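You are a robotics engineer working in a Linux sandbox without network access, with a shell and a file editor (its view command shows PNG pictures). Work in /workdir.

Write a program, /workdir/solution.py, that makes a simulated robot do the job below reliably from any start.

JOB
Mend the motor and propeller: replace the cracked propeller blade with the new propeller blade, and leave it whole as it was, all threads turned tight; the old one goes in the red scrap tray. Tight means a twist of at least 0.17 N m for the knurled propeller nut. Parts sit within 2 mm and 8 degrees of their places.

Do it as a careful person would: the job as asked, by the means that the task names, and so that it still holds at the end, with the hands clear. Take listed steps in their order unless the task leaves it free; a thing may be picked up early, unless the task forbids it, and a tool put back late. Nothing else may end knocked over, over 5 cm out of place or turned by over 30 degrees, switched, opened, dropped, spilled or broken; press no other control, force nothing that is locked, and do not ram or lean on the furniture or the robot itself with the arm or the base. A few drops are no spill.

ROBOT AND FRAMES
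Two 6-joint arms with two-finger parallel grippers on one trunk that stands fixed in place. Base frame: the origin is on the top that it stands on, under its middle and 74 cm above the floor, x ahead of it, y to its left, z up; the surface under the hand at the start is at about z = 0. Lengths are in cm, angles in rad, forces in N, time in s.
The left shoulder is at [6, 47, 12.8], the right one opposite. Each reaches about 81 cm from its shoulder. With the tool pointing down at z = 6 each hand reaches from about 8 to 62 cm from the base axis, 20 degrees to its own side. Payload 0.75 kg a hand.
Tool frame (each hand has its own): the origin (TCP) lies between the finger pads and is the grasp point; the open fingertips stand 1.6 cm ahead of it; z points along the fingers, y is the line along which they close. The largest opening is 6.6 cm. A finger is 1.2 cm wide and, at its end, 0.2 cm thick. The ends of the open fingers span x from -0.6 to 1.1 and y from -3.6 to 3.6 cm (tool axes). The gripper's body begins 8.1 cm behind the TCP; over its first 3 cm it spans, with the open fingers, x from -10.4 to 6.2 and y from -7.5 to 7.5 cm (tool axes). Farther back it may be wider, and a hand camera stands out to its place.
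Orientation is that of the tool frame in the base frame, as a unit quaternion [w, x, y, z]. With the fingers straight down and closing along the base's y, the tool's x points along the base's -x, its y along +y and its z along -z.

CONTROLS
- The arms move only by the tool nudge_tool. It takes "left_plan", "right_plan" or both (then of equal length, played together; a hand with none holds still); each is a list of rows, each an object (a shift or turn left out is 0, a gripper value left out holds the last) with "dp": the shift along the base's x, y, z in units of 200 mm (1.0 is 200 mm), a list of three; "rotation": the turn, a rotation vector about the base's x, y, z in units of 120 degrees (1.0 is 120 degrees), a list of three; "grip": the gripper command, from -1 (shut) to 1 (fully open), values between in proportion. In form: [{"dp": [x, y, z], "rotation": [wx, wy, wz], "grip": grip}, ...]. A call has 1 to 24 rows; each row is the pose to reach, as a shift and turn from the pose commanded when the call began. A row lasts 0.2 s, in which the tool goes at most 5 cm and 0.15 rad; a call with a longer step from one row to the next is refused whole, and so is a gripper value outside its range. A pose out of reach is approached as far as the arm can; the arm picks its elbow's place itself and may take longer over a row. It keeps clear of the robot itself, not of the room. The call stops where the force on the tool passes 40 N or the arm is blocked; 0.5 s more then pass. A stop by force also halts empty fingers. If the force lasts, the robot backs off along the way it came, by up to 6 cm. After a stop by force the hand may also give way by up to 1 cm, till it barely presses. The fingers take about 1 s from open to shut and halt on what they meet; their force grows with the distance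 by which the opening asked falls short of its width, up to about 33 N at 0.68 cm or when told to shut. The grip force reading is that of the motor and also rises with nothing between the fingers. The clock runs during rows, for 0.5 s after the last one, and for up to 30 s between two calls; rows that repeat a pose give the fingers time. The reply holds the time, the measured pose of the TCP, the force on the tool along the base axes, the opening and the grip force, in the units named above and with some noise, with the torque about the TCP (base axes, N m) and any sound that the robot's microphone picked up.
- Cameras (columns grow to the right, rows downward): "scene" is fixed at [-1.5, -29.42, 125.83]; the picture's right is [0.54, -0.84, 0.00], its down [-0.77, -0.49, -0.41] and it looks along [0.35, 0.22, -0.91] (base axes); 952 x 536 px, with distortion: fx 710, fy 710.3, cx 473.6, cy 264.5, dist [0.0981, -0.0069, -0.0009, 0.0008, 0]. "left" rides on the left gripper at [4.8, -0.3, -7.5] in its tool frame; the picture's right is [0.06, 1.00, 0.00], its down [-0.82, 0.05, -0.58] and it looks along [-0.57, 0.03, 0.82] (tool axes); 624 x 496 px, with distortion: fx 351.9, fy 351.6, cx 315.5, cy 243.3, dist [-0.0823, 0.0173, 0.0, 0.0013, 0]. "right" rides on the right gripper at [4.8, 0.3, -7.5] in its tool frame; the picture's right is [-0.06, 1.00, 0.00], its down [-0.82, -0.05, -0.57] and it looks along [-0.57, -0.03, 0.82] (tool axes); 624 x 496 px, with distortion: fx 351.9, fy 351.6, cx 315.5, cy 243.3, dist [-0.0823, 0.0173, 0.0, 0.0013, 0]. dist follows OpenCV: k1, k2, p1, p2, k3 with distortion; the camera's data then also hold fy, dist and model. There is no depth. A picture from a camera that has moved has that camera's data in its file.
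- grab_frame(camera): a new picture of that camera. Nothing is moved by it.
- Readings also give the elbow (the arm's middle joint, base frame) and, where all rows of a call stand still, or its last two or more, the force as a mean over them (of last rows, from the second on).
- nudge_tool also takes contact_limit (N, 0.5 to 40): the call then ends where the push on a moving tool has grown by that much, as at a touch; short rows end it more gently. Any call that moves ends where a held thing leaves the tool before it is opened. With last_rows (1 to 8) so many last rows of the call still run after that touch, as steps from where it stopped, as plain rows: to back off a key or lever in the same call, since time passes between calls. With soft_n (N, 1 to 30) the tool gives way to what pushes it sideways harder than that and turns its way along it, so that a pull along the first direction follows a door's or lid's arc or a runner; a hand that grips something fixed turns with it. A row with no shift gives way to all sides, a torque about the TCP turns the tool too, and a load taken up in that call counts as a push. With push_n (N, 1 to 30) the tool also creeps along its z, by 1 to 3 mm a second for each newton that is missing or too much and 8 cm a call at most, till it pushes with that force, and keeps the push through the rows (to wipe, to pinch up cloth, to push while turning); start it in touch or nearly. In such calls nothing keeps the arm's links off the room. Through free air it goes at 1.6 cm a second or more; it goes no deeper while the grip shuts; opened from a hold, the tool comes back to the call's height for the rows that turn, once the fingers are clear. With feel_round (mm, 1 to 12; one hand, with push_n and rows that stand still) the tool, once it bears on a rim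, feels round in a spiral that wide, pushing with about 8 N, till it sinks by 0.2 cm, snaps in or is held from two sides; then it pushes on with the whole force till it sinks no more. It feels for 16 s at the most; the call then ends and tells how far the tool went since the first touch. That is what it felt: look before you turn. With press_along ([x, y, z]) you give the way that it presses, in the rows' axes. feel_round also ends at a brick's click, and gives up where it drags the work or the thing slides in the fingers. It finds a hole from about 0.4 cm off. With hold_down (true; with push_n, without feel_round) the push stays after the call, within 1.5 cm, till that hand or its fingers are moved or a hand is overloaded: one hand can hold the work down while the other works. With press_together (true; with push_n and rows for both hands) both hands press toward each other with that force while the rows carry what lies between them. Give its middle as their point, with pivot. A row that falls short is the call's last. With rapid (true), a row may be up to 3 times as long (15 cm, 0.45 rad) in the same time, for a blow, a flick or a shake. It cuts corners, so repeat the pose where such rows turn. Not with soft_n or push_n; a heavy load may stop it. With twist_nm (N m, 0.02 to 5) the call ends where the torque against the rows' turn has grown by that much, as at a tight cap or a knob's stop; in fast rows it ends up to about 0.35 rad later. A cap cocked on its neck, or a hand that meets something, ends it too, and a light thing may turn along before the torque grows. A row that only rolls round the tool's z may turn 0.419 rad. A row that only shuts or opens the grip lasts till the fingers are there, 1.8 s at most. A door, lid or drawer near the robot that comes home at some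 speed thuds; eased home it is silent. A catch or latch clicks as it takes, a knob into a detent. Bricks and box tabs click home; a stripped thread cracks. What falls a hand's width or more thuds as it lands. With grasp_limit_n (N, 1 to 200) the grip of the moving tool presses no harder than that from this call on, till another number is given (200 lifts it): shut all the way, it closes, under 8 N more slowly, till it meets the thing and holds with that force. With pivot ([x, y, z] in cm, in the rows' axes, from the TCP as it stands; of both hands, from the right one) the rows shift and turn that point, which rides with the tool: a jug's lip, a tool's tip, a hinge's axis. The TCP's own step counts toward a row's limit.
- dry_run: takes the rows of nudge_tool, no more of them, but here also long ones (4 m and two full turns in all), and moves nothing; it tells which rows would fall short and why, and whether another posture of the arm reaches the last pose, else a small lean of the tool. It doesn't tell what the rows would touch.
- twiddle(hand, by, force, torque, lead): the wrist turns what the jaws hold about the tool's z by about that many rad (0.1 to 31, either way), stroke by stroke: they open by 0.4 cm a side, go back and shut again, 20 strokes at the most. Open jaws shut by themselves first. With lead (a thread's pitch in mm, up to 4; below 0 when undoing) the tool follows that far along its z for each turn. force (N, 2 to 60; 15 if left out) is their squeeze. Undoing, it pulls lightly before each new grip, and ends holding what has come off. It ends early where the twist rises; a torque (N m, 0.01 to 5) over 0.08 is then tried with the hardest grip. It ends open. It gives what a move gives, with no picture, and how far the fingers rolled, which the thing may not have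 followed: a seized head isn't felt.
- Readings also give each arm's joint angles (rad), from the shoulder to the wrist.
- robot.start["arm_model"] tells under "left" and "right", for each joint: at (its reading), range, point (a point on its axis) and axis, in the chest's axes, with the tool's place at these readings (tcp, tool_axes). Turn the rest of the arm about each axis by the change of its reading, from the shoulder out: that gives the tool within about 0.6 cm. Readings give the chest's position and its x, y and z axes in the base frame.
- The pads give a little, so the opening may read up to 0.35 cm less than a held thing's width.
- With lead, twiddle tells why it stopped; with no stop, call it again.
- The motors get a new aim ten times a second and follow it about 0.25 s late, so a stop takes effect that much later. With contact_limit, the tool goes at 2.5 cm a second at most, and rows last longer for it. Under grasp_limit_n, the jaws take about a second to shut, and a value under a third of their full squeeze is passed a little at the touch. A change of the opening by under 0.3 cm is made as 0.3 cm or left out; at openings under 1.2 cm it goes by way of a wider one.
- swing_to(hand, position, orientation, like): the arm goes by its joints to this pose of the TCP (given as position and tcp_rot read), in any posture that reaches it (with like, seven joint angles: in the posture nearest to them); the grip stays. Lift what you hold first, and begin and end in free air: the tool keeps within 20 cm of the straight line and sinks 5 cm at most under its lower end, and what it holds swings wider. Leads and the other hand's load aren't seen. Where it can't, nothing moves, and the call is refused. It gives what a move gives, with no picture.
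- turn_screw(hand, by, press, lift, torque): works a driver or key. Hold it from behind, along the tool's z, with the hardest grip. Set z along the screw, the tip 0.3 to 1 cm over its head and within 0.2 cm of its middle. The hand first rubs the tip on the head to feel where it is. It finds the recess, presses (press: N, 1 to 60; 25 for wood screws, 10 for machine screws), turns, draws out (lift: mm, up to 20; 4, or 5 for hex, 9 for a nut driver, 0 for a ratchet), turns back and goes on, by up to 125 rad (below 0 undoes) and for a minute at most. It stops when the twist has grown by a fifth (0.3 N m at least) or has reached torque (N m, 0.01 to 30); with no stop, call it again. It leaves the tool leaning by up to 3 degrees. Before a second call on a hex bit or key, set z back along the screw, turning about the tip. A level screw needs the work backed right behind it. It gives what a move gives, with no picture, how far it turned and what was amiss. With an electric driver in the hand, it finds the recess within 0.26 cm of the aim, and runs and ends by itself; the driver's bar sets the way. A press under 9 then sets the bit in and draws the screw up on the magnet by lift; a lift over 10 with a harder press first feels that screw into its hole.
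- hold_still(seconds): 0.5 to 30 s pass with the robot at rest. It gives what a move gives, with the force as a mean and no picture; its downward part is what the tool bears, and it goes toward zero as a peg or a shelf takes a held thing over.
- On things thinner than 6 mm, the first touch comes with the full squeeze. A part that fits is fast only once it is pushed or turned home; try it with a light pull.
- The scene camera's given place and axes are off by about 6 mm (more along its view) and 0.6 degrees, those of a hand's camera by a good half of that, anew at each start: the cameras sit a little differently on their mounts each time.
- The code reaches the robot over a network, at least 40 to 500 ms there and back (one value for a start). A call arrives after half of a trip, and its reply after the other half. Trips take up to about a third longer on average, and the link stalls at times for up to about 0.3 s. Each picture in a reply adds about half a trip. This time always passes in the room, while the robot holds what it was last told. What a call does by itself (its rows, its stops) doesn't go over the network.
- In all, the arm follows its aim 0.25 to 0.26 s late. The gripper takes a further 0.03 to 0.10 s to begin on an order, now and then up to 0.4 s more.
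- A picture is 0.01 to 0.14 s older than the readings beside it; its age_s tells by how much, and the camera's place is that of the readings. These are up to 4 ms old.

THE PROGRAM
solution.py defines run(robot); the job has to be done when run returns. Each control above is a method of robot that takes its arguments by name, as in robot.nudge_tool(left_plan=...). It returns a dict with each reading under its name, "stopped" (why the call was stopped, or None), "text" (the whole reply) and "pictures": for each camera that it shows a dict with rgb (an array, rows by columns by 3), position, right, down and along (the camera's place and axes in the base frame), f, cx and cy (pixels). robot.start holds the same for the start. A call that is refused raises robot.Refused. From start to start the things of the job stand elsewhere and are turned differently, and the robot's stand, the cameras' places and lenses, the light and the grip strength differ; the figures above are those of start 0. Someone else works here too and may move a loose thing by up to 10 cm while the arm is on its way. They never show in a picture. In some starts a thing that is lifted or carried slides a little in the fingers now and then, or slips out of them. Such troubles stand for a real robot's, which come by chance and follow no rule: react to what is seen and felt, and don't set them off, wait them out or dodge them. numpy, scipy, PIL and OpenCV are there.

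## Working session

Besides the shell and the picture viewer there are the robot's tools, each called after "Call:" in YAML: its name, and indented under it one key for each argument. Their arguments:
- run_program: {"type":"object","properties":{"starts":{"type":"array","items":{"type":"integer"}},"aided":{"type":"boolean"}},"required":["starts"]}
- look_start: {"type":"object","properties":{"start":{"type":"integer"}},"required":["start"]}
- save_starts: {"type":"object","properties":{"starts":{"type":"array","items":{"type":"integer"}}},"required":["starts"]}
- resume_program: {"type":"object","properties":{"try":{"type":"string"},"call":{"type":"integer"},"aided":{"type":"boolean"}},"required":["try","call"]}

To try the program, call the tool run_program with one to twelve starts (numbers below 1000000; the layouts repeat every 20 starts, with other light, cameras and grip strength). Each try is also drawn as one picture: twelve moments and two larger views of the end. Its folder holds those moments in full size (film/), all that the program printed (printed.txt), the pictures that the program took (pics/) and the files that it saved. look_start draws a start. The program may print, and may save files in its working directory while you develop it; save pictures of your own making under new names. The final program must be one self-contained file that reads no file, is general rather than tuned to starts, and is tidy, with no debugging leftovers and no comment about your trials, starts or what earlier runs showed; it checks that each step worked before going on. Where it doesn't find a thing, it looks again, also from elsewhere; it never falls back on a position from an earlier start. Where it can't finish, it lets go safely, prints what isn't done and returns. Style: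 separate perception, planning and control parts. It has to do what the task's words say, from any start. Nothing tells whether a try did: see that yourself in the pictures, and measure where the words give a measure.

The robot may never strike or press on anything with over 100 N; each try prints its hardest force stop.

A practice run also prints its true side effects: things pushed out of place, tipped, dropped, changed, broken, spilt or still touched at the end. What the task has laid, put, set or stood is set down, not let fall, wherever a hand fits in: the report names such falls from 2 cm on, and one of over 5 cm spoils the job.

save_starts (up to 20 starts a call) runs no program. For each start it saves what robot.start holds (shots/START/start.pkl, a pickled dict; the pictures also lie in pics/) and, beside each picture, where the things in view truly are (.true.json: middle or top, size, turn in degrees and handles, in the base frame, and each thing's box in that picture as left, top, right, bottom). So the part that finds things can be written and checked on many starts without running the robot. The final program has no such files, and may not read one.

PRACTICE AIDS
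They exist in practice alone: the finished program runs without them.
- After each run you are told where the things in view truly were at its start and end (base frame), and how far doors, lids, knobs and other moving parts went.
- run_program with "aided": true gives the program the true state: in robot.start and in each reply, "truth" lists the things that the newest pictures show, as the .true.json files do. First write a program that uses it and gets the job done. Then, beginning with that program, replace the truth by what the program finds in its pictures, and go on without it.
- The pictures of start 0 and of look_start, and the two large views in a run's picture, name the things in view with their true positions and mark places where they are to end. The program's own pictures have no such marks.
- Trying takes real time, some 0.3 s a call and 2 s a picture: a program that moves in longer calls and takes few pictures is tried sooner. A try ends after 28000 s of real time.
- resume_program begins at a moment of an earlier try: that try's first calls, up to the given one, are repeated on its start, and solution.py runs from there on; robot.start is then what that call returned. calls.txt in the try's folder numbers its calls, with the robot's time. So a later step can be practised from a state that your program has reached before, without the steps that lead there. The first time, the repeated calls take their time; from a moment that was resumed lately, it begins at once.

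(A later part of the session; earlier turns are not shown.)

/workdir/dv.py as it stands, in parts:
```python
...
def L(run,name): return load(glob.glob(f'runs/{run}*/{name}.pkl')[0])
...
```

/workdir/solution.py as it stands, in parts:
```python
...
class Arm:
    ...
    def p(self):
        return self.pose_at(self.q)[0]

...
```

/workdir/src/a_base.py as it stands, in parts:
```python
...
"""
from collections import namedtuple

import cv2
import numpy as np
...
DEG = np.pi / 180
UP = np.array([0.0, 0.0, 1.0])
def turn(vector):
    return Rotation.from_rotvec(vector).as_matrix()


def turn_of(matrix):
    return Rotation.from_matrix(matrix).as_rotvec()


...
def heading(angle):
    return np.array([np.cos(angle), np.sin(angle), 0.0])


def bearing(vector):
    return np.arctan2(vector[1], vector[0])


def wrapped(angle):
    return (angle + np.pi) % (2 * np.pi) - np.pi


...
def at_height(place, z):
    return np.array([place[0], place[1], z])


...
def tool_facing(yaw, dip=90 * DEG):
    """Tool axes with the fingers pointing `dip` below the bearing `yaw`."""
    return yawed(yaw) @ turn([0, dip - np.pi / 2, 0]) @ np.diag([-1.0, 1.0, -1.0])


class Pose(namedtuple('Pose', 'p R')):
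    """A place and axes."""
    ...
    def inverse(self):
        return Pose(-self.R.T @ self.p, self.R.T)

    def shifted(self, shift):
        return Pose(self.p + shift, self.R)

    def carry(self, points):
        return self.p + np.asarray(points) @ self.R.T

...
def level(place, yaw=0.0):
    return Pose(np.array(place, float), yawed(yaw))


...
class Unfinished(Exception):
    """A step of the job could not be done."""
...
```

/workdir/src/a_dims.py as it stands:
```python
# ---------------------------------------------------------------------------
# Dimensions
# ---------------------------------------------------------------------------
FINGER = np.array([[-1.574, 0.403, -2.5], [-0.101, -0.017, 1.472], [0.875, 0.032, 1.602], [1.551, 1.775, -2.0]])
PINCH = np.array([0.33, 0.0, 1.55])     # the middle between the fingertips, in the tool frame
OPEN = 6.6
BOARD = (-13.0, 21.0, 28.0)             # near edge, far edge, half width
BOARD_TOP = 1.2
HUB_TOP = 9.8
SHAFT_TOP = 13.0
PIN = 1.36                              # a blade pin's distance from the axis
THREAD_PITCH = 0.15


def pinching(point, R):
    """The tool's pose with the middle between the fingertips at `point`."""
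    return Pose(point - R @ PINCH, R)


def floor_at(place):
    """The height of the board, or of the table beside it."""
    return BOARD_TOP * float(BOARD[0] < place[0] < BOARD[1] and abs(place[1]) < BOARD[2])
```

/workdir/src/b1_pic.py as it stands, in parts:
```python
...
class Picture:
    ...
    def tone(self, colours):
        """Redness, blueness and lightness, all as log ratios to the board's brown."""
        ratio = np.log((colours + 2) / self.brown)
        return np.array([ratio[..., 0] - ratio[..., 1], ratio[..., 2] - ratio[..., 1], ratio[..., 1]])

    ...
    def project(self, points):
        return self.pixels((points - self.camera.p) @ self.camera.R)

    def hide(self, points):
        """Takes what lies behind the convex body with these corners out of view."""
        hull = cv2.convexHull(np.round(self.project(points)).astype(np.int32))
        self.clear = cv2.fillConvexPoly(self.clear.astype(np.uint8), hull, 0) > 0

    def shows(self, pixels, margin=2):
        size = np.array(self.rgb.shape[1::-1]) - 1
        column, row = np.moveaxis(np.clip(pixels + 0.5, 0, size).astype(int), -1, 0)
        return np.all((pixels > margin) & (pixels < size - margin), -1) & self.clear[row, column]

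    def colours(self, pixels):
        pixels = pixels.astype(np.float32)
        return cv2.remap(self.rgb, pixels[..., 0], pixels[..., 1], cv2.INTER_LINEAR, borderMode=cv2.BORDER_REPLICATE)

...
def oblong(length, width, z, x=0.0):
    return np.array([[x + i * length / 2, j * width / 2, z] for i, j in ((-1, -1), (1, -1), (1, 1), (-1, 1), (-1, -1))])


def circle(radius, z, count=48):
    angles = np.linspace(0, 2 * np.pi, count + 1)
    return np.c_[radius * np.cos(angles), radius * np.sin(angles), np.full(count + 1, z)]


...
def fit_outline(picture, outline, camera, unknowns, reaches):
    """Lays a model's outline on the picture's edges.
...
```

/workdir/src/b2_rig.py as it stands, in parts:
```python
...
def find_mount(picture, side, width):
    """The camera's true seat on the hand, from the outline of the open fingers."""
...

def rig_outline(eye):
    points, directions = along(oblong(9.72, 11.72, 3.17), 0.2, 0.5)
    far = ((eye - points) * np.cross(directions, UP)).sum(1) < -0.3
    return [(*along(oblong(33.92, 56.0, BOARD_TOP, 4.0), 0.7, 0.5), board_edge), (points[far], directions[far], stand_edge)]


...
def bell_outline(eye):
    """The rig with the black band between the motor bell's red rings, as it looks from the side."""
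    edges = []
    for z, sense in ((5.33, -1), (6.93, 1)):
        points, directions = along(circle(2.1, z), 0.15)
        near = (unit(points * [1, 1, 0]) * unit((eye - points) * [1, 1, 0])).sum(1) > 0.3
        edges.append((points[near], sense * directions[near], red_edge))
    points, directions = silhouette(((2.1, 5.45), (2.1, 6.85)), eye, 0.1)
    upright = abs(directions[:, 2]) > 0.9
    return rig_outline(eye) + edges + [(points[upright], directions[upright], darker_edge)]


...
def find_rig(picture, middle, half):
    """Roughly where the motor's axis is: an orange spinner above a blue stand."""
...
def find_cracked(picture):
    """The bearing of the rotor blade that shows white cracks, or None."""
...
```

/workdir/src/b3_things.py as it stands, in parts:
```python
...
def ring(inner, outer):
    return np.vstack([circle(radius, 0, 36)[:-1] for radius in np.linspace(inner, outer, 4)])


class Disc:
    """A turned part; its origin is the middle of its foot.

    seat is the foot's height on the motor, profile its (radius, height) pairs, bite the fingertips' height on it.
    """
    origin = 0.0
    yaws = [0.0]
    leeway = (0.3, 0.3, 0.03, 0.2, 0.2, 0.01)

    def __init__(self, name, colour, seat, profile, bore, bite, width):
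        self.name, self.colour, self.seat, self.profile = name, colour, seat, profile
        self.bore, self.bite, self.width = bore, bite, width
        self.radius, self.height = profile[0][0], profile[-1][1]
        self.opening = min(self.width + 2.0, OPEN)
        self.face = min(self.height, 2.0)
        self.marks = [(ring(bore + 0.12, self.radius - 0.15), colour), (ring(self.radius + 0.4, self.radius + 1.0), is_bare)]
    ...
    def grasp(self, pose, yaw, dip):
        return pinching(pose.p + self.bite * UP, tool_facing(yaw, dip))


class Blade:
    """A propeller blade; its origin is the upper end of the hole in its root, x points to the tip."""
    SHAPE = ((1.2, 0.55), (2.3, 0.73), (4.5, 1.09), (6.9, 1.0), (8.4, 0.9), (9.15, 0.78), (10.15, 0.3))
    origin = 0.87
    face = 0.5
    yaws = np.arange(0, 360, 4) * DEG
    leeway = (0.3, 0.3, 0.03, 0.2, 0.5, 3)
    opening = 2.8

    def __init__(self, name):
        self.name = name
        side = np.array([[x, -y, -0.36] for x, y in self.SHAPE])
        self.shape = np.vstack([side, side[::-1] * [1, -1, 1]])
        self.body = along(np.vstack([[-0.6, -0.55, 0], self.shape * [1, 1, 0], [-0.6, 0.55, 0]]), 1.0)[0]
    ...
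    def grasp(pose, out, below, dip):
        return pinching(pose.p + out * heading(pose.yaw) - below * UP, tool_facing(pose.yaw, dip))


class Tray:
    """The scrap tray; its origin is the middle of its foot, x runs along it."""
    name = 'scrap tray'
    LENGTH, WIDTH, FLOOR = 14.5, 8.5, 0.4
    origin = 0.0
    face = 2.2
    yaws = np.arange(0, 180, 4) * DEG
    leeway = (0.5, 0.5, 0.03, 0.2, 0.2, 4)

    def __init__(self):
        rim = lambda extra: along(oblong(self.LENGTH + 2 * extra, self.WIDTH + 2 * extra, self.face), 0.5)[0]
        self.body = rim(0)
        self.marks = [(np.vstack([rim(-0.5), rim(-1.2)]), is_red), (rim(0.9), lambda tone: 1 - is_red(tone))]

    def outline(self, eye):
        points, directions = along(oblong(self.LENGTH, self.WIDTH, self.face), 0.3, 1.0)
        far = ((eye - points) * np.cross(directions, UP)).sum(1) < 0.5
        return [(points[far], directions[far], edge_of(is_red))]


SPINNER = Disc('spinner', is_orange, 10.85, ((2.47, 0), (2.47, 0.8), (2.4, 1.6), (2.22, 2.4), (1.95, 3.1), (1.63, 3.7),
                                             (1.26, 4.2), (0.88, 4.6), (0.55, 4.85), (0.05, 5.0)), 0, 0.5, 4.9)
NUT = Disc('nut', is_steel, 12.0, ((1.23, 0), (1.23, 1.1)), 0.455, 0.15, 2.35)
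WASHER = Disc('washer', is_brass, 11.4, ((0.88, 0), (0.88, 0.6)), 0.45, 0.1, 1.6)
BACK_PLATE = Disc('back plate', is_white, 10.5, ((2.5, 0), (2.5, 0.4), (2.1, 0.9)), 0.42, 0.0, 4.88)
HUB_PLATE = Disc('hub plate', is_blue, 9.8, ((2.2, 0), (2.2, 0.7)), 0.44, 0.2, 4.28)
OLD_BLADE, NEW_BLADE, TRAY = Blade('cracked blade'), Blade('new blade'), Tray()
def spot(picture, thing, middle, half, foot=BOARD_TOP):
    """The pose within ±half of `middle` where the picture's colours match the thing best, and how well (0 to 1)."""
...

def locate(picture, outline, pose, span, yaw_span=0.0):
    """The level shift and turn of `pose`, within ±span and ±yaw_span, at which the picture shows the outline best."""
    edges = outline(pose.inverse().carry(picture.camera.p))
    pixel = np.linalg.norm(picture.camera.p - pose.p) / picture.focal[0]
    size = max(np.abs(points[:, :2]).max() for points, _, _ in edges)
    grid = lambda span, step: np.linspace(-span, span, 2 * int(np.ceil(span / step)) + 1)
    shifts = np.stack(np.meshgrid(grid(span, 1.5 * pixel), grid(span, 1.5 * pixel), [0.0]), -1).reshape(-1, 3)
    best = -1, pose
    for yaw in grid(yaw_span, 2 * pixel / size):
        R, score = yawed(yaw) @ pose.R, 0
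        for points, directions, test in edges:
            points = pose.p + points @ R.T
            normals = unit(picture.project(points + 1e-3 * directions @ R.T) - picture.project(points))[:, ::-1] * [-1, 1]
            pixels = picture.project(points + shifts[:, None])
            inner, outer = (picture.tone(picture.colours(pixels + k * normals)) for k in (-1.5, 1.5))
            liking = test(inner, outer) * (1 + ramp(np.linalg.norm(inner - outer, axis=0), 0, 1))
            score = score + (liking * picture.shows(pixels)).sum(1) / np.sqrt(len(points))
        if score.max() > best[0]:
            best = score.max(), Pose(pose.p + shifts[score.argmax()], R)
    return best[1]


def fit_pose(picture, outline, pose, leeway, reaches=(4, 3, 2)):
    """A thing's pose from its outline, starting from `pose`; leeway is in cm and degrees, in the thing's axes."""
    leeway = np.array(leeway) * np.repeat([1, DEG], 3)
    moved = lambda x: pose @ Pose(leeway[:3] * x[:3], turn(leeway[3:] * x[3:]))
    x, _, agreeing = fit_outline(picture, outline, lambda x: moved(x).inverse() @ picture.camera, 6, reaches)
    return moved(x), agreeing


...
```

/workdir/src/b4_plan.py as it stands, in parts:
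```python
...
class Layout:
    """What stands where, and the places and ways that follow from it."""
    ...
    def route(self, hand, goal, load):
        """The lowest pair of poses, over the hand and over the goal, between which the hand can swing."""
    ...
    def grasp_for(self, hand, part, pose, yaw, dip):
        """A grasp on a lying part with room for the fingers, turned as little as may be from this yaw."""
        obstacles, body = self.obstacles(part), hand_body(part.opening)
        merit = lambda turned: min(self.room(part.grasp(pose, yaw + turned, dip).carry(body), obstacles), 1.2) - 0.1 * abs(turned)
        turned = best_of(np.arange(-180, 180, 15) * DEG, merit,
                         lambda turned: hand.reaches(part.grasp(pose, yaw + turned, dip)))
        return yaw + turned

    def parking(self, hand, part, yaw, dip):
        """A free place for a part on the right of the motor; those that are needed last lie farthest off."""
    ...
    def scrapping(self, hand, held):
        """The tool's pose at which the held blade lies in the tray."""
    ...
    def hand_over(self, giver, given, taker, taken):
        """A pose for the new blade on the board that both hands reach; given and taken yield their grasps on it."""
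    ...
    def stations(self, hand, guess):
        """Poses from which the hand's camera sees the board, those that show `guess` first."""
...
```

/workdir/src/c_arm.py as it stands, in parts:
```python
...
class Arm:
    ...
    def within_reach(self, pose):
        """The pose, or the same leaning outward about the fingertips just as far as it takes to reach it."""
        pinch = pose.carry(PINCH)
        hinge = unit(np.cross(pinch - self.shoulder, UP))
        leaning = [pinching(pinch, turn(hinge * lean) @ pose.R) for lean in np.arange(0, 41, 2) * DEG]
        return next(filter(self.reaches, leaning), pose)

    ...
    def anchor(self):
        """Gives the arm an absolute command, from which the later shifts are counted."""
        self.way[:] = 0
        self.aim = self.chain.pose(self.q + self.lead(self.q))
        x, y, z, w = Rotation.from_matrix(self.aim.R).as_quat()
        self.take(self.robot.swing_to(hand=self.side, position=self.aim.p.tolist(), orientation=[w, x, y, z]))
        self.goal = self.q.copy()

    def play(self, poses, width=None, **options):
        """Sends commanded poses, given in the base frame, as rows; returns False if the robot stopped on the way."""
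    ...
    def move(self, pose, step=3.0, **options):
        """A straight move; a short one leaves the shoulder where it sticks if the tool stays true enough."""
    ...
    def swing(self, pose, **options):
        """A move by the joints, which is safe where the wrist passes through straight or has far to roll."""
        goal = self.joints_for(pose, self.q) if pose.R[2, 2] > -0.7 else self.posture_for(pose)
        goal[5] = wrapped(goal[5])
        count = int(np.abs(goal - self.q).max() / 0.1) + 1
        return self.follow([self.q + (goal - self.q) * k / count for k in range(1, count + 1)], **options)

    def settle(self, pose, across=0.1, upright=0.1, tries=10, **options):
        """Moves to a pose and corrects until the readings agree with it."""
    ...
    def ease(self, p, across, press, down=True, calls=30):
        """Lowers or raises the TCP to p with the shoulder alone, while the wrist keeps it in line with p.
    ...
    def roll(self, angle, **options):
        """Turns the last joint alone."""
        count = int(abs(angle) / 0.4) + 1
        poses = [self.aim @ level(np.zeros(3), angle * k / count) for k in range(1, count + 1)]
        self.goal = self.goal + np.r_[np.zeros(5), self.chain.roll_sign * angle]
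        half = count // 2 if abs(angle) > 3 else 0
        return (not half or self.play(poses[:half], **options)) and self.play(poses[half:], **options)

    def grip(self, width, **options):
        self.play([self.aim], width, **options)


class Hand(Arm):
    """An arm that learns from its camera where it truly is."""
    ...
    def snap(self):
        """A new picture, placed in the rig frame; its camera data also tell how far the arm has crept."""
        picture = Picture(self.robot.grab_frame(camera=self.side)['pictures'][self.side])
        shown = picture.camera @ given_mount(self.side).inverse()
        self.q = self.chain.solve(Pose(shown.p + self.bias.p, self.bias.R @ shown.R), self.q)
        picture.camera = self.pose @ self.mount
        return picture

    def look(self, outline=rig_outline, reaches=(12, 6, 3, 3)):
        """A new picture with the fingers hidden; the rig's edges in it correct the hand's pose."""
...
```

```bash
cd /workdir && sed -i 's/((5.33, -1), (6.93, 1))/((5.3, -1), (7.0, 1))/' src/b2_rig.py && cat > an17.py <<'E'
exec(open('/workdir/dv.py').read())
for n in ('l0','l1','l2','l3'):
    P=L('017',n); c=P.camera; cam=lambda x:Pose(c.p+0.3*x[:3],turn(0.01*x[3:])@c.R)
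    x,C,a=fit_outline(P,bell_outline,cam,6,(12,6,3,3)); print(n,x,a); P.camera=cam(x)
E
python3 an17.py
cat > src/e_job.py <<'E'
# ---------------------------------------------------------------------------
# Control: finding, fetching and setting down things on the board
# ---------------------------------------------------------------------------
NOTHING = np.zeros((0, 3))


class Bench:
    """Both hands at the board."""

    def __init__(self, robot):
        self.left, self.right = Hand(robot, 'left'), Hand(robot, 'right')
        self.layout = Layout()

    def travel(self, hand, goal, load=NOTHING, width=None):
        """Takes the hand to a pose, over all that stands in the way; load is what it carries, in the tool frame."""
        goal = hand.within_reach(goal)
        if np.linalg.norm((goal.p - hand.pose.p)[:2]) > 1.5 or np.linalg.norm(turn_of(goal.R @ hand.pose.R.T)) > 15 * DEG:
            start, end = self.layout.route(hand, goal, load)
            if start.p[2] > hand.pose.p[2] + 0.3:
                hand.move(start)
            hand.swing(end, width=width)
            if end.p[2] < goal.p[2] + 0.3:
                return
        hand.move(goal, width=width)

    def withdraw(self, hand):
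        """Takes a hand out of the other one's way."""
        if hand is self.left:
            self.travel(hand, Pose(np.array([0.0, 26, 21]), tool_facing(-90 * DEG)), width=OPEN)
        else:
            self.travel(hand, Pose(np.array([-8.0, -22, 21]), tool_facing(30 * DEG)), width=OPEN)

    def see(self, hand, thing, guess, half):
        """A lying thing's pose within ±half of `guess` from where the hand is, or None."""
        picture = hand.look()
        for corners in rig_bodies(self.layout.slot, self.layout.motor_top):
            picture.hide(corners)
        score, pose = spot(picture, thing, guess, half)
        if pose is not None and not floor_at(pose.p):
            score, pose = spot(picture, thing, pose.p, 3, foot=0.0)
        if score < thing.least:
            return None
        pose = locate(picture, thing.outline, pose, 0.4, 3 * DEG * (len(thing.yaws) > 1))
        pose = fit_pose(picture, thing.outline, pose, thing.leeway)[0]
        self.layout.places[thing] = level(pose.p, pose.yaw)
        return self.layout.places[thing]

    def search(self, hand, thing, guess, views=10):
        """Looks over the board for a thing, first round `guess`."""
        self.layout.places.pop(thing, None)
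        for station in islice(self.layout.stations(hand, guess), views):
            self.travel(hand, station, width=OPEN)
            if self.see(hand, thing, station.p + 8 * heading(station.yaw + np.pi), 20) is not None:
                return True
        return False

    def find(self, hand, thing, guess):
        if not self.search(hand, thing, guess):
            raise Unfinished(f'the {thing.name} is nowhere to be seen')
        return self.layout.places[thing]

    def pick(self, hand, thing, grasp):
        """Lifts a thing off the board; grasp(pose) is the tool's pose on it. Returns its pose in the tool frame."""
        for _ in range(6):
            known = self.layout.places[thing]
            self.travel(hand, grasp(known).shifted((thing.height + 2.0) * UP), width=thing.opening)
            pose = self.see(hand, thing, known.p, 3)
            if pose is None:
                self.find(hand, thing, known.p)
                continue
            if np.linalg.norm(pose.p - known.p) > 0.8 or abs(wrapped(pose.yaw - known.yaw)) > 8 * DEG:
                continue
            tool = grasp(pose)
            hand.settle(tool.shifted((thing.height + 0.3) * UP), across=0.2, upright=0.4)
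            pose = self.see(hand, thing, pose.p, 1)
            if pose is None:
                continue
            tool = grasp(pose)
            hand.settle(tool, across=0.12, upright=0.1)
            held = hand.pose.inverse() @ pose
            hand.grip(0)
            if abs(hand.width - thing.width) < 0.15:
                del self.layout.places[thing]
                hand.move(hand.pose.shifted(2.5 * UP), step=1.5)
                return Pose(held.p * [1, 0, 1], held.R)
            hand.grip(thing.opening)
        raise Unfinished(f'the fingers cannot get hold of the {thing.name}')

    def set_down(self, hand, thing, held, tool):
        """Carries a held thing to where the tool has this pose, lowers it till it rests and lets go."""
        self.travel(hand, tool.shifted(2.5 * UP), held.carry(thing.body))
        hand.look()
        hand.settle(tool.shifted(0.8 * UP), across=0.3, upright=0.3)
        hand.ease(tool.p - 1.0 * UP, 0.6, 0.011)
        pose = hand.pose @ held
        self.layout.places[thing] = level(pose.p, pose.yaw)
        hand.grip(thing.opening)
        hand.move(hand.pose.shifted((thing.height + 2.0) * UP), learn=False)


# ---------------------------------------------------------------------------
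# The job
# ---------------------------------------------------------------------------
class Job(Bench):
    def __init__(self, robot):
        super().__init__(robot)
        self.shaft = SHAFT_TOP * UP
        self.hub = None

    def steps(self):
        return [('find the motor', self.get_bearings),
                ('find the cracked blade and the tray', self.survey),
                ('hold the bell', self.hold_bell),
                ('take off the spinner', lambda: self.take_off(SPINNER)),
                ('take off the nut', self.unscrew),
                ('let go of the bell', self.release_bell),
                ('take off the washer', lambda: self.take_off(WASHER)),
                ('take off the back plate', lambda: self.take_off(BACK_PLATE)),
                ('take off the hub plate', lambda: self.take_off(HUB_PLATE)),
                ('scrap the cracked blade', self.scrap_blade),
                ('bring the new blade within reach', self.bring_blade),
                ('fit the new blade', self.fit_blade),
                ('put on the hub plate', lambda: self.put_on(HUB_PLATE)),
                ('put on the back plate', lambda: self.put_on(BACK_PLATE)),
                ('put on the washer', lambda: self.put_on(WASHER)),
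                ('hold the bell', self.hold_bell),
                ('screw on the nut', self.screw_on),
                ('put on the spinner', self.press_spinner),
                ('let go of the bell', self.release_bell),
                ('take the hands away', lambda: self.withdraw(self.right))]

    def get_bearings(self):
        for hand in (self.left, self.right):
            hand.anchor()
            picture = hand.snap()
            hand.mount = find_mount(picture, hand.side, hand.width)
            picture.camera = hand.pose @ hand.mount
            hand.errors[6:8] = find_rig(picture, [35, 0], 35)[:2]
            hand.look(fresh_rig_outline, (50, 35, 20, 12, 6, 3, 3))

    def survey(self):
        hand = self.right
        tray = self.see(hand, TRAY, np.array([5.0, -10, 0]), 22)
        self.withdraw(self.left)
        for yaw in np.array([60, 0, 120]) * DEG:
            self.travel(hand, pinching(20.5 * UP - 3 * heading(yaw), tool_facing(yaw)))
            slot = find_cracked(hand.look(fresh_rig_outline, (25, 12, 6, 3, 3)))
            if slot is not None:
                break
        else:
            raise Unfinished('no blade looks cracked')
        self.layout.slot = slot
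        if tray is None:
            self.find(hand, TRAY, np.array([8.0, -12, 0]))

    def facing(self, part):
        """The hand's yaw and dip for a part: upright for those that are turned or pressed."""
        return (60 * DEG, 90 * DEG) if part in (SPINNER, NUT) else (self.layout.slot, 100 * DEG)

    def by_bell(self, out, z, dip):
        """A pose of the left hand that points at the motor through the nearest gap between the blades."""
        gaps = self.layout.slot + np.array([60, 180, 300]) * DEG
        side = min(gaps, key=lambda gap: abs(wrapped(gap - bearing(self.left.shoulder))))
        return Pose(out * heading(side) + z * UP, tool_facing(side - np.pi, dip * DEG))

    def hold_bell(self):
        hand = self.left
        hand.swing(self.by_bell(10, 20, 80))
        hand.look(reaches=(25, 12, 6, 3, 3))
        hand.swing(self.by_bell(8, 16, 55), width=5.8)
        hand.look(bell_outline, (20, 12, 6, 3, 3))
        hand.swing(self.by_bell(7.5, 8.5, 14))
        hand.look(bell_outline)
        hand.settle(self.by_bell(4.2, 6.6, 12), across=0.2, upright=0.2)
        hand.look(bell_outline)
        hand.settle(self.by_bell(1.15, 6.55, 12), across=0.1, upright=0.15)
        hand.grip(0)
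        if abs(hand.width - 4.1) > 0.25:
            raise Unfinished('the left hand has no hold on the bell')

    def release_bell(self):
        hand = self.left
        hand.grip(5.8)
        hand.move(self.by_bell(4, 6.6, 12))
        hand.move(self.by_bell(8, 7.5, 12))
        hand.swing(self.by_bell(10, 16, 55))
        hand.swing(self.by_bell(12, 20, 80))
        self.withdraw(hand)

    def find_shaft(self, picture):
        shaft = locate(picture, shaft_outline, level(self.shaft), 0.35)
        shaft, agreeing = fit_pose(picture, shaft_outline, shaft, (0.2, 0.2, 0.01, 0.1, 0.1, 0.01))
        if agreeing[0] > 0.5:
            self.shaft = at_height(shaft.p, self.shaft[2])
        return agreeing[0] > 0.5

    def find_on_motor(self, part, picture):
        """A part's pose on the motor, or None."""
        pose = level(at_height(self.shaft, part.seat))
        if covered(picture, part, pose) < 0.5:
            return None
        return fit_pose(picture, part.outline, locate(picture, part.outline, pose, 0.2), (0.15, 0.15, 0.1, 0.5, 0.5, 0.01))[0]

    def take_off(self, part):
        hand, (yaw, dip) = self.right, self.facing(part)
        above = level(at_height(self.shaft, self.layout.motor_top + 1.0))
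        self.travel(hand, part.grasp(above, yaw, dip), width=part.opening)
        pose = level(self.find_on_motor(part, hand.look()).p)
        hand.settle(part.grasp(pose, yaw, dip))
        hand.grip(0)
        if abs(hand.width - part.width) > 0.15:
            raise Unfinished(f'the fingers cannot get hold of the {part.name}')
        self.park(part, hand.pose.inverse() @ pose)

    def park(self, part, held):
        hand, (yaw, dip) = self.right, self.facing(part)
        hand.move(hand.pose.shifted((SHAFT_TOP + 1.5 - (hand.pose @ held).p[2]) * UP), step=0.6)
        self.layout.motor_top = SHAFT_TOP + 0.1
        self.set_down(hand, part, held, part.grasp(self.layout.parking(hand, part, yaw, dip), yaw, dip))

    def over_nut(self, foot):
        """The right hand's pose on the nut, rolled as far as it goes clockwise."""
        return Pose(at_height(self.shaft, foot + NUT.bite + PINCH[2]), tool_facing(60 * DEG - STROKE / 2))

    def unscrew(self):
        hand, (yaw, dip) = self.right, self.facing(NUT)
        self.travel(hand, NUT.grasp(level(at_height(self.shaft, 14.5)), yaw, dip), width=3.8)
        nut = self.find_on_motor(NUT, hand.look())
        self.shaft, foot = at_height(nut.p, SHAFT_TOP), nut.p[2]
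        hand.settle(self.over_nut(14.0)._replace(R=tool_facing(yaw)), across=0.2, upright=0.3)
        hand.roll(STROKE / 2)
        for stroke in range(14):
            hand.settle(self.over_nut(foot), across=0.08, upright=0.12)
            hand.grip(0)
            hand.roll(-STROKE)
            foot += THREAD_PITCH * STROKE / (2 * np.pi)
            if stroke >= 5:
                aim, height = hand.aim, hand.pose.p[2]
                hand.play([aim.shifted(0.5 * UP), aim.shifted(1.2 * UP)])
                if hand.pose.p[2] - height > 0.8:
                    return self.park(NUT, Pose(np.array([0, 0, PINCH[2] + NUT.bite]), tool_facing(0).T))
                hand.play([aim])
            hand.grip(3.8)
            hand.roll(STROKE)
        raise Unfinished('the nut does not come off')

    def find_hub(self, picture, leeway=(0.2, 0.2, 0.03, 0.1, 0.1, 5)):
        guess = self.hub or level(HUB_TOP * UP, self.layout.slot)
        hub, agreeing = fit_pose(picture, hub_outline, locate(picture, hub_outline, guess, 0.3, 10 * DEG), leeway)
        self.hub, self.layout.slot = level(at_height(hub.p, HUB_TOP), hub.yaw), hub.yaw
        return hub

    def scrap_blade(self):
        hand = self.right
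        seat = lambda: self.hub @ level([PIN, 0, 0.05])
        self.hub = level(at_height(self.shaft, HUB_TOP), self.layout.slot)
        self.travel(hand, Blade.grasp(seat(), 1.49, -4.2, 100 * DEG), width=OLD_BLADE.opening)
        self.find_hub(hand.look())
        hand.settle(Blade.grasp(seat(), 1.49, -1.2, 100 * DEG), across=0.2, upright=0.3)
        self.find_hub(hand.look())
        hand.settle(Blade.grasp(seat(), 1.49, 0.8, 100 * DEG), across=0.06)
        hand.grip(0)
        pinch, R = hand.pinch, tool_facing(self.hub.yaw, 96 * DEG)
        for rise in (0.1, 0.5, 0.9, 1.3):
            hand.settle(pinching(pinch + rise * UP, R), step=0.2, tries=3)
            hub = fit_pose(hand.look(), hub_outline, self.hub, (0.1, 0.1, 0.3, 2, 2, 4), (8, 5, 3, 2))[0]
            NOTE(self, 'lift', hub.p, ypr(hub.R))
        held = pinching(pinch, R).inverse() @ seat()
        hand.move(hand.pose.shifted(4.5 * UP))
        self.set_down(hand, OLD_BLADE, held, self.layout.scrapping(hand, held))

    @staticmethod
    def left_grasp(pose):
        return Blade.grasp(pose, 0.33, 0.52, 92 * DEG)

    @staticmethod
    def right_grasp(pose):
        return Blade.grasp(pose, 0.6, 0.42, 103 * DEG)

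    def bring_blade(self):
        hand = self.left
        self.withdraw(self.right)
        self.find(hand, NEW_BLADE, np.array([4.0, 18, 0]))
        held = self.pick(hand, NEW_BLADE, self.left_grasp)
        pose = self.layout.hand_over(hand, self.left_grasp, self.right, self.right_grasp)
        self.set_down(hand, NEW_BLADE, held, self.left_grasp(pose))
        self.withdraw(hand)

    def fit_blade(self):
        hand = self.right
        held = self.pick(hand, NEW_BLADE, self.right_grasp)
        aim = lambda out, up: self.hub @ level([PIN + out, 0, up]) @ held.inverse()
        self.travel(hand, aim(2.5, 4.5), held.carry(NEW_BLADE.body))
        self.find_hub(hand.look())
        for _ in range(5):
            hand.settle(aim(1.3, 1.6), across=0.2, upright=0.3)
            picture = hand.look()
            self.find_hub(picture)
            blade = locate(picture, Blade.root_outline, hand.pose @ held, 0.3)
            held = hand.pose.inverse() @ fit_pose(picture, NEW_BLADE.outline, blade, (0.2, 0.2, 0.05, 1, 3, 2))[0]
            hand.settle(aim(0, 1.4), across=0.12, upright=0.2)
            if hand.ease(aim(0, 0.52).p, 0.08, 0.011):
                break
            hand.ease(aim(0, 1.4).p, 0.3, 0.03, down=False)
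        else:
            raise Unfinished('the new blade does not go onto its pin')
        hand.grip(1.6)
        hand.move(hand.pose.shifted(1.5 * UP), learn=False)
        hand.grip(0)
        over_pin = lambda up: pinching(self.hub.carry([PIN, 0, up]), tool_facing(self.hub.yaw, 102 * DEG))
        hand.settle(over_pin(1.1), across=0.12, upright=0.2)
        hand.ease(over_pin(-0.05).p, 0.12, 0.013)
        hand.move(hand.pose.shifted(4 * UP), learn=False)

    def thread(self, part):
        """Fetches a part and brings its bore onto the shaft's end; returns its pose in the tool frame."""
        hand, (yaw, dip) = self.right, self.facing(part)
        held = self.pick(hand, part, lambda pose: part.grasp(pose, self.layout.grasp_for(hand, part, pose, yaw, dip), dip))
        aim = lambda ahead, foot: self.holding(held, at_height(self.shaft + ahead * heading(yaw), foot), yaw)
        self.travel(hand, aim(part.radius + 0.7, 14.7), held.carry(part.body))
        for _ in range(5):
            hand.settle(aim(part.radius + 0.7, 13.8), across=0.25, upright=0.3)
            picture = hand.look()
            ok = self.find_shaft(picture)
            pose = locate(picture, part.outline, hand.pose @ held, 0.3)
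            pose, agreeing = fit_pose(picture, part.outline, pose, (0.2, 0.2, 0.05, 1, 1, 0.01))
            NOTE(self, 'held', held.p, (hand.pose.inverse() @ pose).p, ypr(pose.R), agreeing, 'shaft', ok, self.shaft)
            held = hand.pose.inverse() @ pose
            hand.settle(aim(0, 13.7), across=0.12, upright=0.2)
            hand.ease(aim(0, 12.5).p, 0.08, 0.011)
            NOTE(self, 'foot', (hand.pose @ held).p - self.shaft, hand.force)
            if (hand.pose @ held).p[2] < (12.95 if part is NUT else 12.7):
                return held
            hand.ease(aim(0, 13.7).p, 0.3, 0.03, down=False)
        raise Unfinished(f'the {part.name} does not go onto the shaft')

    @staticmethod
    def holding(held, foot, yaw):
        """The tool's pose, facing this way, that holds a turned part upright with its foot at this point."""
        tool = held.inverse()
        return level(foot, yaw - bearing(-tool.R[:, 0])) @ tool

    def put_on(self, part):
        hand = self.right
        held = self.thread(part)
        hand.ease(at_height(hand.pose.p, hand.pose.p[2] - (hand.pose @ held).p[2] + part.seat - 0.4), 0.15, 0.011)
        NOTE(self, 'seat', (hand.pose @ held).p, hand.force)
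        hand.grip(part.opening)
        hand.move(hand.pose.shifted((15 - hand.pinch[2]) * UP), learn=False)
        NOTE(self, 'on', self.find_on_motor(part, hand.look()))

    def screw_on(self):
        pass

    def press_spinner(self):
        pass


E
python3 - <<'E'
s=open('/workdir/src/a_base.py').read()
s=s.replace("from collections import namedtuple\n","from collections import namedtuple\nfrom itertools import islice\n")
open('/workdir/src/a_base.py','w').write(s)
s=open('/workdir/src/a_dims.py').read()
s=s.replace("THREAD_PITCH = 0.15\n","THREAD_PITCH = 0.15\nSTROKE = 5.2                            # how far the wrist turns the nut at a time\n")
open('/workdir/src/a_dims.py','w').write(s)
s=open('/workdir/src/b3_things.py').read()
s=s.replace("""    yaws = [0.0]
""","""    least = 0.45
    yaws = [0.0]
""").replace("""    face = 0.5
""","""    height = 1.0
    width = 1.03
    face = 0.5
    least = 0.25
""").replace("""    face = 2.2
""","""    face = 2.2
    least = 0.55
""")
s=s.replace('''def locate(''','''def covered(picture, part, pose):
    """The share of a turned part's top, at this pose, that has its colour."""
    pixels = picture.project(pose.carry(ring(part.bore + 0.15, part.radius - 0.15) + part.face * UP))[None]
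    shown = picture.shows(pixels)
    return (part.colour(picture.tone(picture.colours(pixels))) * shown).sum() / max(shown.sum(), 30)


def locate(''')
open('/workdir/src/b3_things.py','w').write(s)
s=open('/workdir/src/b2_rig.py').read()
s=s.replace('''def rig_outline(eye):''','''def rig_bodies(slot, top):
    """Corners of the bodies that hold the stand, the motor and the blades on it."""
    blades = [level(np.zeros(3), slot + angle * DEG).carry(np.vstack([oblong(10, 2.4, z, 7) for z in (8.6, 9.9)]))
              for angle in (0, 120, 240)]
    return [np.vstack([oblong(10, 12, z) for z in (BOARD_TOP, 3.2)]), np.vstack([circle(2.6, z, 12) for z in (3, top)])] + blades


def rig_outline(eye):''')
open('/workdir/src/b2_rig.py','w').write(s)
s=open('/workdir/src/b1_pic.py').read()
s=s.replace('''        hull = cv2.convexHull(np.round(self.project(points)).astype(np.int32))
        self.clear = cv2.fillConvexPoly(self.clear.astype(np.uint8), hull, 0) > 0
''','''        seen = self.camera.inverse().carry(points)
        if seen[:, 2].min() > 1:
            hull = cv2.convexHull(np.round(self.pixels(seen)).astype(np.int32))
            self.clear = cv2.fillConvexPoly(self.clear.astype(np.uint8), hull, 0) > 0
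''')
open('/workdir/src/b1_pic.py','w').write(s)
E
cat > dev/harness.py <<'E'
import pickle,base64,sys,traceback,time
np.set_printoptions(suppress=True,linewidth=220,precision=2)
def ypr(R): return Rotation.from_matrix(R).as_euler('ZYX',degrees=True).round(1)
class Proxy:
    def __init__(s,robot,n=0): s._r=robot; s.n=n; s.start=robot.start; s.Refused=robot.Refused; s.last=robot.start; s.truth=robot.start.get('truth'); s.t=0; s.pics=0
    def __getattr__(s,k):
        f=getattr(s._r,k)
        def g(**kw):
            s.n+=1; r=f(**kw)
            if r.get('truth'): s.truth=r['truth']
            if 't' in r: s.last=r; s.t=r['t']
            if k=='grab_frame': s.pics+=1
            if r.get('stopped'): print('  STOP',s.n,r['stopped'])
            ex=[l for l in r['text'].split('\n') if not l.startswith(('left','right','chest','t:','truth','taken')) and l.strip()]
            if ex and not r.get('stopped'): print('  TEXT',s.n,'|'.join(ex)[:300])
            return r
        return g
    def __reduce__(s): return (type(None),())
VERBOSE=True
def NOTE(job,*a):
    if VERBOSE: print('  ',job.right.robot.n,*[np.round(x,2) if isinstance(x,(float,np.floating)) else x for x in a])
def show(h,tag=''):
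    print(f'{tag} #{h.robot.n} t{h.robot.t:.0f} {h.side[0]} p',h.pose.p,'tilt',np.degrees(h.pose.R[:2,2]).round(1),'F',h.force,'M',h.moment,'w',h.width,h.squeeze)
def truth(job,*keys):
    T=job.right.robot.truth or []; ax=getattr(job,'true_axis',np.zeros(3)); o=''
    for t in T:
        if 'centre' in t and any(k in t['name'] for k in keys): o+=f" | {t['name'].replace('propeller ','')[-12:]} {np.array(t['centre'])-ax} y{t.get('yaw'):.0f} t{t.get('tilt')}"
    print('   T',o)
_look=Hand.look
def _look2(h,*a,**k):
    q=h.q.copy(); p=h.pose.p; P=_look(h,*a,**k)
    d={k:v for k,v in P.__dict__.items() if k not in('rgb','clear','camera')}
    d.update(camera=tuple(P.camera),tool=tuple(h.pose),width=h.width,truth=h.robot.truth,n=h.robot.n,side=h.side,creep=h.chain.pose(h.q).p-h.chain.pose(q).p,jump=h.pose.p-p)
    with open('looks.pkl','ab') as f: pickle.dump(d,f)
    return P
Hand.look=_look2
def _things(): return {t.name:t for t in globals().values() if isinstance(t,(Disc,Blade,Tray))}
def _pack(o):
    if isinstance(o,(Hand,Chain,Job,Layout)): return ('obj',type(o).__name__,{k:_pack(v) for k,v in o.__dict__.items() if k not in('robot','reply')})
    if isinstance(o,(Disc,Blade,Tray)): return ('part',o.name)
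    if isinstance(o,Pose): return ('pose',tuple(o))
    if type(o) is dict: return ('dict',[(_pack(k),_pack(v)) for k,v in o.items()])
    return ('raw',o)
def _unpack(d,robot):
    if d[0]=='raw': return d[1]
    if d[0]=='pose': return Pose(*d[1])
    if d[0]=='part': return _things()[d[1]]
    if d[0]=='dict': return {_unpack(k,robot):_unpack(v,robot) for k,v in d[1]}
    o=object.__new__(globals()[d[1]]); o.__dict__.update({k:_unpack(v,robot) for k,v in d[2].items()}); o.robot=robot; o.reply=robot.start; return o
def checkpoint(job,k):
    pickle.dump((job.right.robot.n,k,_pack(job)),open(f'cp_{k}.pkl','wb'))
def begin(robot):
    if 'STATE' in globals():
        n,k,d=pickle.loads(base64.b64decode(STATE)); return _unpack(d,Proxy(robot,n)),k
    job=Job(Proxy(robot))
    for t in robot.start.get('truth') or []:
        if t['name']=='motor stand': job.true_axis=np.r_[t['centre'][:2],0]
    return job,0
def drive(robot,stop=99,after=None):
    job,first=begin(robot); r=job.right.robot
    for k,(name,step) in enumerate(job.steps()):
        if k<first or k>=stop: continue
        checkpoint(job,k); print(f'[{k}] {name} #{r.n} t{r.t:.0f} p{r.pics}')
        try: step()
        except Exception as e:
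            print('FAILED',r.n,repr(e),'|'.join(f'{f.name}:{f.lineno}' for f in traceback.extract_tb(e.__traceback__))); return job
        if after: after(job,k)
    checkpoint(job,min(stop,len(job.steps()))); print(f'END #{r.n} t{r.t:.0f} p{r.pics}')
    return job
E
cat > body.py <<'E'
def run(robot):
    drive(robot,16,lambda job,k: k>=9 and truth(job,'blade','hub'))
E
./mk.sh
```

```text
l0 [ 0.07 -0.38  0.39  0.23  0.35  0.2 ] [0.72 0.53 0.74 1.   0.68]
l1 [-0.25  0.12  0.12  0.17  0.09  0.21] [0.4  0.45 1.   0.97 1.  ]
l2 [-0.1   0.09 -0.09 -0.23  0.25 -0.2 ] [0.04 0.06 1.   0.94 1.  ]
l3 [ 0.3  -0.68  0.54  0.55  0.18 -0.08] [0.07 0.02 1.   0.86 1.  ]
```

Call:
run_program:
  starts: [0]
  aided: true

```text
start 0: the program ran to its end; ended at 567 s after 474 calls; force stops 0; side effects: none; picture: runs/036_start0/film.png
truly, at the start (base frame, cm): black cross mount middle [33.0, -1.5, 4.8], turned -90.0 degrees; red motor bell middle [33.0, -1.5, 8.8], turned -90.0 degrees; silver drive collar middle [33.0, -1.5, 8.2], turned -90.0 degrees; grey propeller hub middle [33.0, -1.5, 9.2], turned 180.0 degrees; propeller blade middle [41.5, 16.4, 1.5], turned -90.0 degrees; propeller blade middle [36.1, -6.8, 9.3], turned -60.0 degrees; propeller blade middle [36.1, 3.8, 9.3], turned 60.0 degrees; blue hub plate middle [33.0, -1.5, 10.1], turned -90.0 degrees; white spinner back plate middle [33.0, -1.5, 10.9], turned -90.0 degrees; orange spinner middle [33.0, -1.5, 13.3], turned -90.0 degrees; cracked propeller blade middle [26.9, -1.5, 9.3], turned -180.0 degrees; red scrap tray top [45.5, -20.5, 1.6], turned 90.0 degrees; motor stand middle [33.0, -1.5, 3.0], turned -90.0 degrees; red scrap tray middle [45.5, -20.5, 2.3], turned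 -90.0 degrees; motor building board middle [37.0, -1.5, 0.6], turned -90.0 degrees; blue club t-shirt middle [30.0, -48.2, 5.3], its own corners (two of the hem, then the upper outer ends) [[42.1, -46.1, 5.5], [41.7, -52.6, 5.0], [33.0, -55.3, 5.1], [33.5, -41.0, 5.3]], the middle of its top edge [42.6, -48.2, 4.9], 27% lying open
truly, at the end (base frame, cm): black cross mount middle [33.9, -2.8, 4.8], turned -95.0 degrees; copper wound stator middle [33.9, -2.8, 5.6], turned -89.0 degrees; red motor bell middle [33.9, -2.7, 8.8], turned -85.0 degrees; silver drive collar middle [33.8, -2.7, 8.2], turned -86.0 degrees; grey propeller hub middle [33.9, -2.8, 9.2], turned 156.0 degrees; propeller blade middle [28.2, -0.4, 9.2], turned 158.0 degrees; propeller blade middle [34.6, -8.9, 9.2], turned -83.0 degrees; propeller blade middle [38.9, 0.7, 9.2], turned 34.0 degrees; blue hub plate middle [33.9, -2.8, 10.2], turned -119.0 degrees; white spinner back plate middle [33.9, -2.8, 11.0], turned -117.0 degrees; brass washer middle [33.9, -2.8, 11.7], turned -117.0 degrees; knurled propeller nut middle [26.0, -19.5, 1.8], turned -19.0 degrees; orange spinner middle [23.9, -25.6, 3.7], turned -89.0 degrees; cracked propeller blade middle [44.6, -21.2, 1.9], turned 96.0 degrees; red scrap tray top [45.6, -20.5, 1.6], turned 90.0 degrees; motor stand middle [33.9, -2.7, 3.0], turned -94.0 degrees
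 reach #254 t312 p27
   T  | grey hub [ 0.  -0.1  9.2] y-173 t0 | blade [-10.6   6.5   1.5] y-89 t5 | blade [ 3.6 -5.1  9.1] y-55 t5 | blade [2.6 5.4 9.1] y65 t5 | ue hub plate [ -9.3 -10.4   1.6] y-90 t0 | racked blade [ 11.6 -19.6   1.9] y96 t5
[11] fit the new blade #283 t353 p31
   T  | grey hub [0.  0.  9.2] y-175 t0 | blade [-6.1 -0.6  9.1] y-175 t4 | blade [ 3.3 -5.1  9. ] y-57 t5 | blade [2.6 5.5 9.1] y65 t4 | ue hub plate [ -9.3 -10.4   1.6] y-90 t0 | racked blade [ 11.6 -19.6   1.9] y96 t5
[12] put on the hub plate #329 t411 p35
   348 held [0.33 0.   1.74] [ 0.3  -0.    1.69] [0.4 0.5 0.7] [0.97 0.89] shaft True [-0.01 -0.04 13.  ]
   358 foot [ 0.02  0.03 -0.53] [0.8 1.2 1.9]
   372 seat [0.03 0.01 9.85] [ 0.8  5.  10.2]
   375 on Pose(p=array([ 0.01, -0.08,  9.75]), R=array([[ 1., -0.,  0.],
       [-0.,  1.,  0.],
       [-0., -0.,  1.]]))
   T  | grey hub [ 0.  -0.1  9.2] y-175 t0 | blade [-6.1 -0.7  9.1] y-174 t4 | blade [ 3.5 -5.2  9.1] y-56 t4 | blade [2.7 5.4 9.1] y64 t4 | ue hub plate [ 0.1 -0.1 10.2] y-90 t0 | racked blade [ 11.6 -19.6   1.9] y96 t5
[13] put on the back plate #375 t456 p39
   389 held [ 0.25 -0.    1.6 ] [ 0.16 -0.01  1.61] [ 0.  -0.7  0.4] [0.99 1.  ] shaft True [ 0.02 -0.09 13.  ]
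   398 foot [ 0.03  0.03 -0.57] [0.  0.7 1.8]
   407 seat [ 0.01 -0.01 10.56] [-4.8 -6.4  4.1]
   410 on Pose(p=array([-0.01, -0.09, 10.56]), R=array([[ 1., -0., -0.],
       [-0.,  1., -0.],
       [ 0.,  0.,  1.]]))
   T  | grey hub [ 0.1 -0.1  9.2] y-175 t0 | blade [-6.  -0.7  9.2] y-175 t4 | blade [ 3.5 -5.2  9.2] y-56 t3 | blade [2.7 5.4 9.2] y64 t4 | ue hub plate [ 0.1 -0.1 10.2] y-90 t0 | racked blade [ 11.6 -19.6   1.9] y96 t5
[14] put on the washer #410 t492 p43
   424 held [ 0.24 -0.    1.57] [ 0.22 -0.02  1.63] [ 0.6 -0.3  0.1] [0.58 0.61] shaft True [ 0.02 -0.13 13.  ]
   434 foot [ 0.01  0.06 -0.51] [-0.7 -1.4  1.2]
   442 seat [ 0.04 -0.03 11.42] [0.4 2.1 8.9]
   445 on Pose(p=array([ 0.01, -0.08, 11.49]), R=array([[ 1.,  0.,  0.],
       [ 0.,  1., -0.],
       [-0.,  0.,  1.]]))
   T  | grey hub [0.1 0.  9.2] y-175 t0 | blade [-6.  -0.6  9.2] y-175 t3 | blade [ 3.5 -5.1  9.2] y-56 t3 | blade [2.8 5.5 9.2] y63 t3 | ue hub plate [ 0.1  0.  10.2] y-91 t0 | racked blade [ 11.6 -19.6   1.9] y96 t5
[15] hold the bell #445 t527 p47
  TEXT 446 the right wrist leant on something, up to 6 N
  TEXT 448 the right wrist leant on something, up to 8 N
FAILED 474 Unfinished('the left hand has no hold on the bell') drive:1414|hold_bell:1171
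```

```bash
cd /workdir && head -32 runs/036_start0/printed.txt | cut -c1-220
```

```text
[0] find the motor #0 t0 p0
[1] find the cracked blade and the tray #6 t2 p4
[2] hold the bell #10 t10 p6
[3] take off the spinner #23 t26 p10
  TEXT 29 heard: pop
[4] take off the nut #43 t49 p12
[5] let go of the bell #139 t179 p14
[6] take off the washer #145 t190 p14
[7] take off the back plate #165 t216 p16
[8] take off the hub plate #193 t247 p18
[9] scrap the cracked blade #216 t274 p20
   230 lift [-0.01 -0.11  9.78] [-175.5   -0.2   -0.6]
   234 lift [ 0.07 -0.06  9.85] [-174.1   -0.7   -0.3]
   238 lift [-0.03 -0.11  9.77] [-172.7    0.3    0. ]
   240 lift [-0.03 -0.1   9.76] [-172.7    0.7   -1. ]
   T  | grey hub [ 0.  -0.1  9.2] y-173 t0 | blade [ 8.6 17.9  1.5] y-91 t5 | blade [ 3.6 -5.1  9.1] y-54 t5 | blade [2.6 5.4 9.1] y65 t5 | ue hub plate [ -9.3 -10.4   1.6] y-90 t0 | racked blade [ 11.6 -19.6   1.9] y96 
[10] bring the new blade within reach #254 t312 p27
   T  | grey hub [ 0.  -0.1  9.2] y-173 t0 | blade [-10.6   6.5   1.5] y-89 t5 | blade [ 3.6 -5.1  9.1] y-55 t5 | blade [2.6 5.4 9.1] y65 t5 | ue hub plate [ -9.3 -10.4   1.6] y-90 t0 | racked blade [ 11.6 -19.6   1.9] y
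[11] fit the new blade #283 t353 p31
   T  | grey hub [0.  0.  9.2] y-175 t0 | blade [-6.1 -0.6  9.1] y-175 t4 | blade [ 3.3 -5.1  9. ] y-57 t5 | blade [2.6 5.5 9.1] y65 t4 | ue hub plate [ -9.3 -10.4   1.6] y-90 t0 | racked blade [ 11.6 -19.6   1.9] y96 t5
[12] put on the hub plate #329 t411 p35
   348 held [0.33 0.   1.74] [ 0.3  -0.    1.69] [0.4 0.5 0.7] [0.97 0.89] shaft True [-0.01 -0.04 13.  ]
   358 foot [ 0.02  0.03 -0.53] [0.8 1.2 1.9]
   372 seat [0.03 0.01 9.85] [ 0.8  5.  10.2]
   375 on Pose(p=array([ 0.01, -0.08,  9.75]), R=array([[ 1., -0.,  0.],
       [-0.,  1.,  0.],
       [-0., -0.,  1.]]))
   T  | grey hub [ 0.  -0.1  9.2] y-175 t0 | blade [-6.1 -0.7  9.1] y-174 t4 | blade [ 3.5 -5.2  9.1] y-56 t4 | blade [2.7 5.4 9.1] y64 t4 | ue hub plate [ 0.1 -0.1 10.2] y-90 t0 | racked blade [ 11.6 -19.6   1.9] y96 t5
[13] put on the back plate #375 t456 p39
   389 held [ 0.25 -0.    1.6 ] [ 0.16 -0.01  1.61] [ 0.  -0.7  0.4] [0.99 1.  ] shaft True [ 0.02 -0.09 13.  ]
   398 foot [ 0.03  0.03 -0.57] [0.  0.7 1.8]
   407 seat [ 0.01 -0.01 10.56] [-4.8 -6.4  4.1]
```

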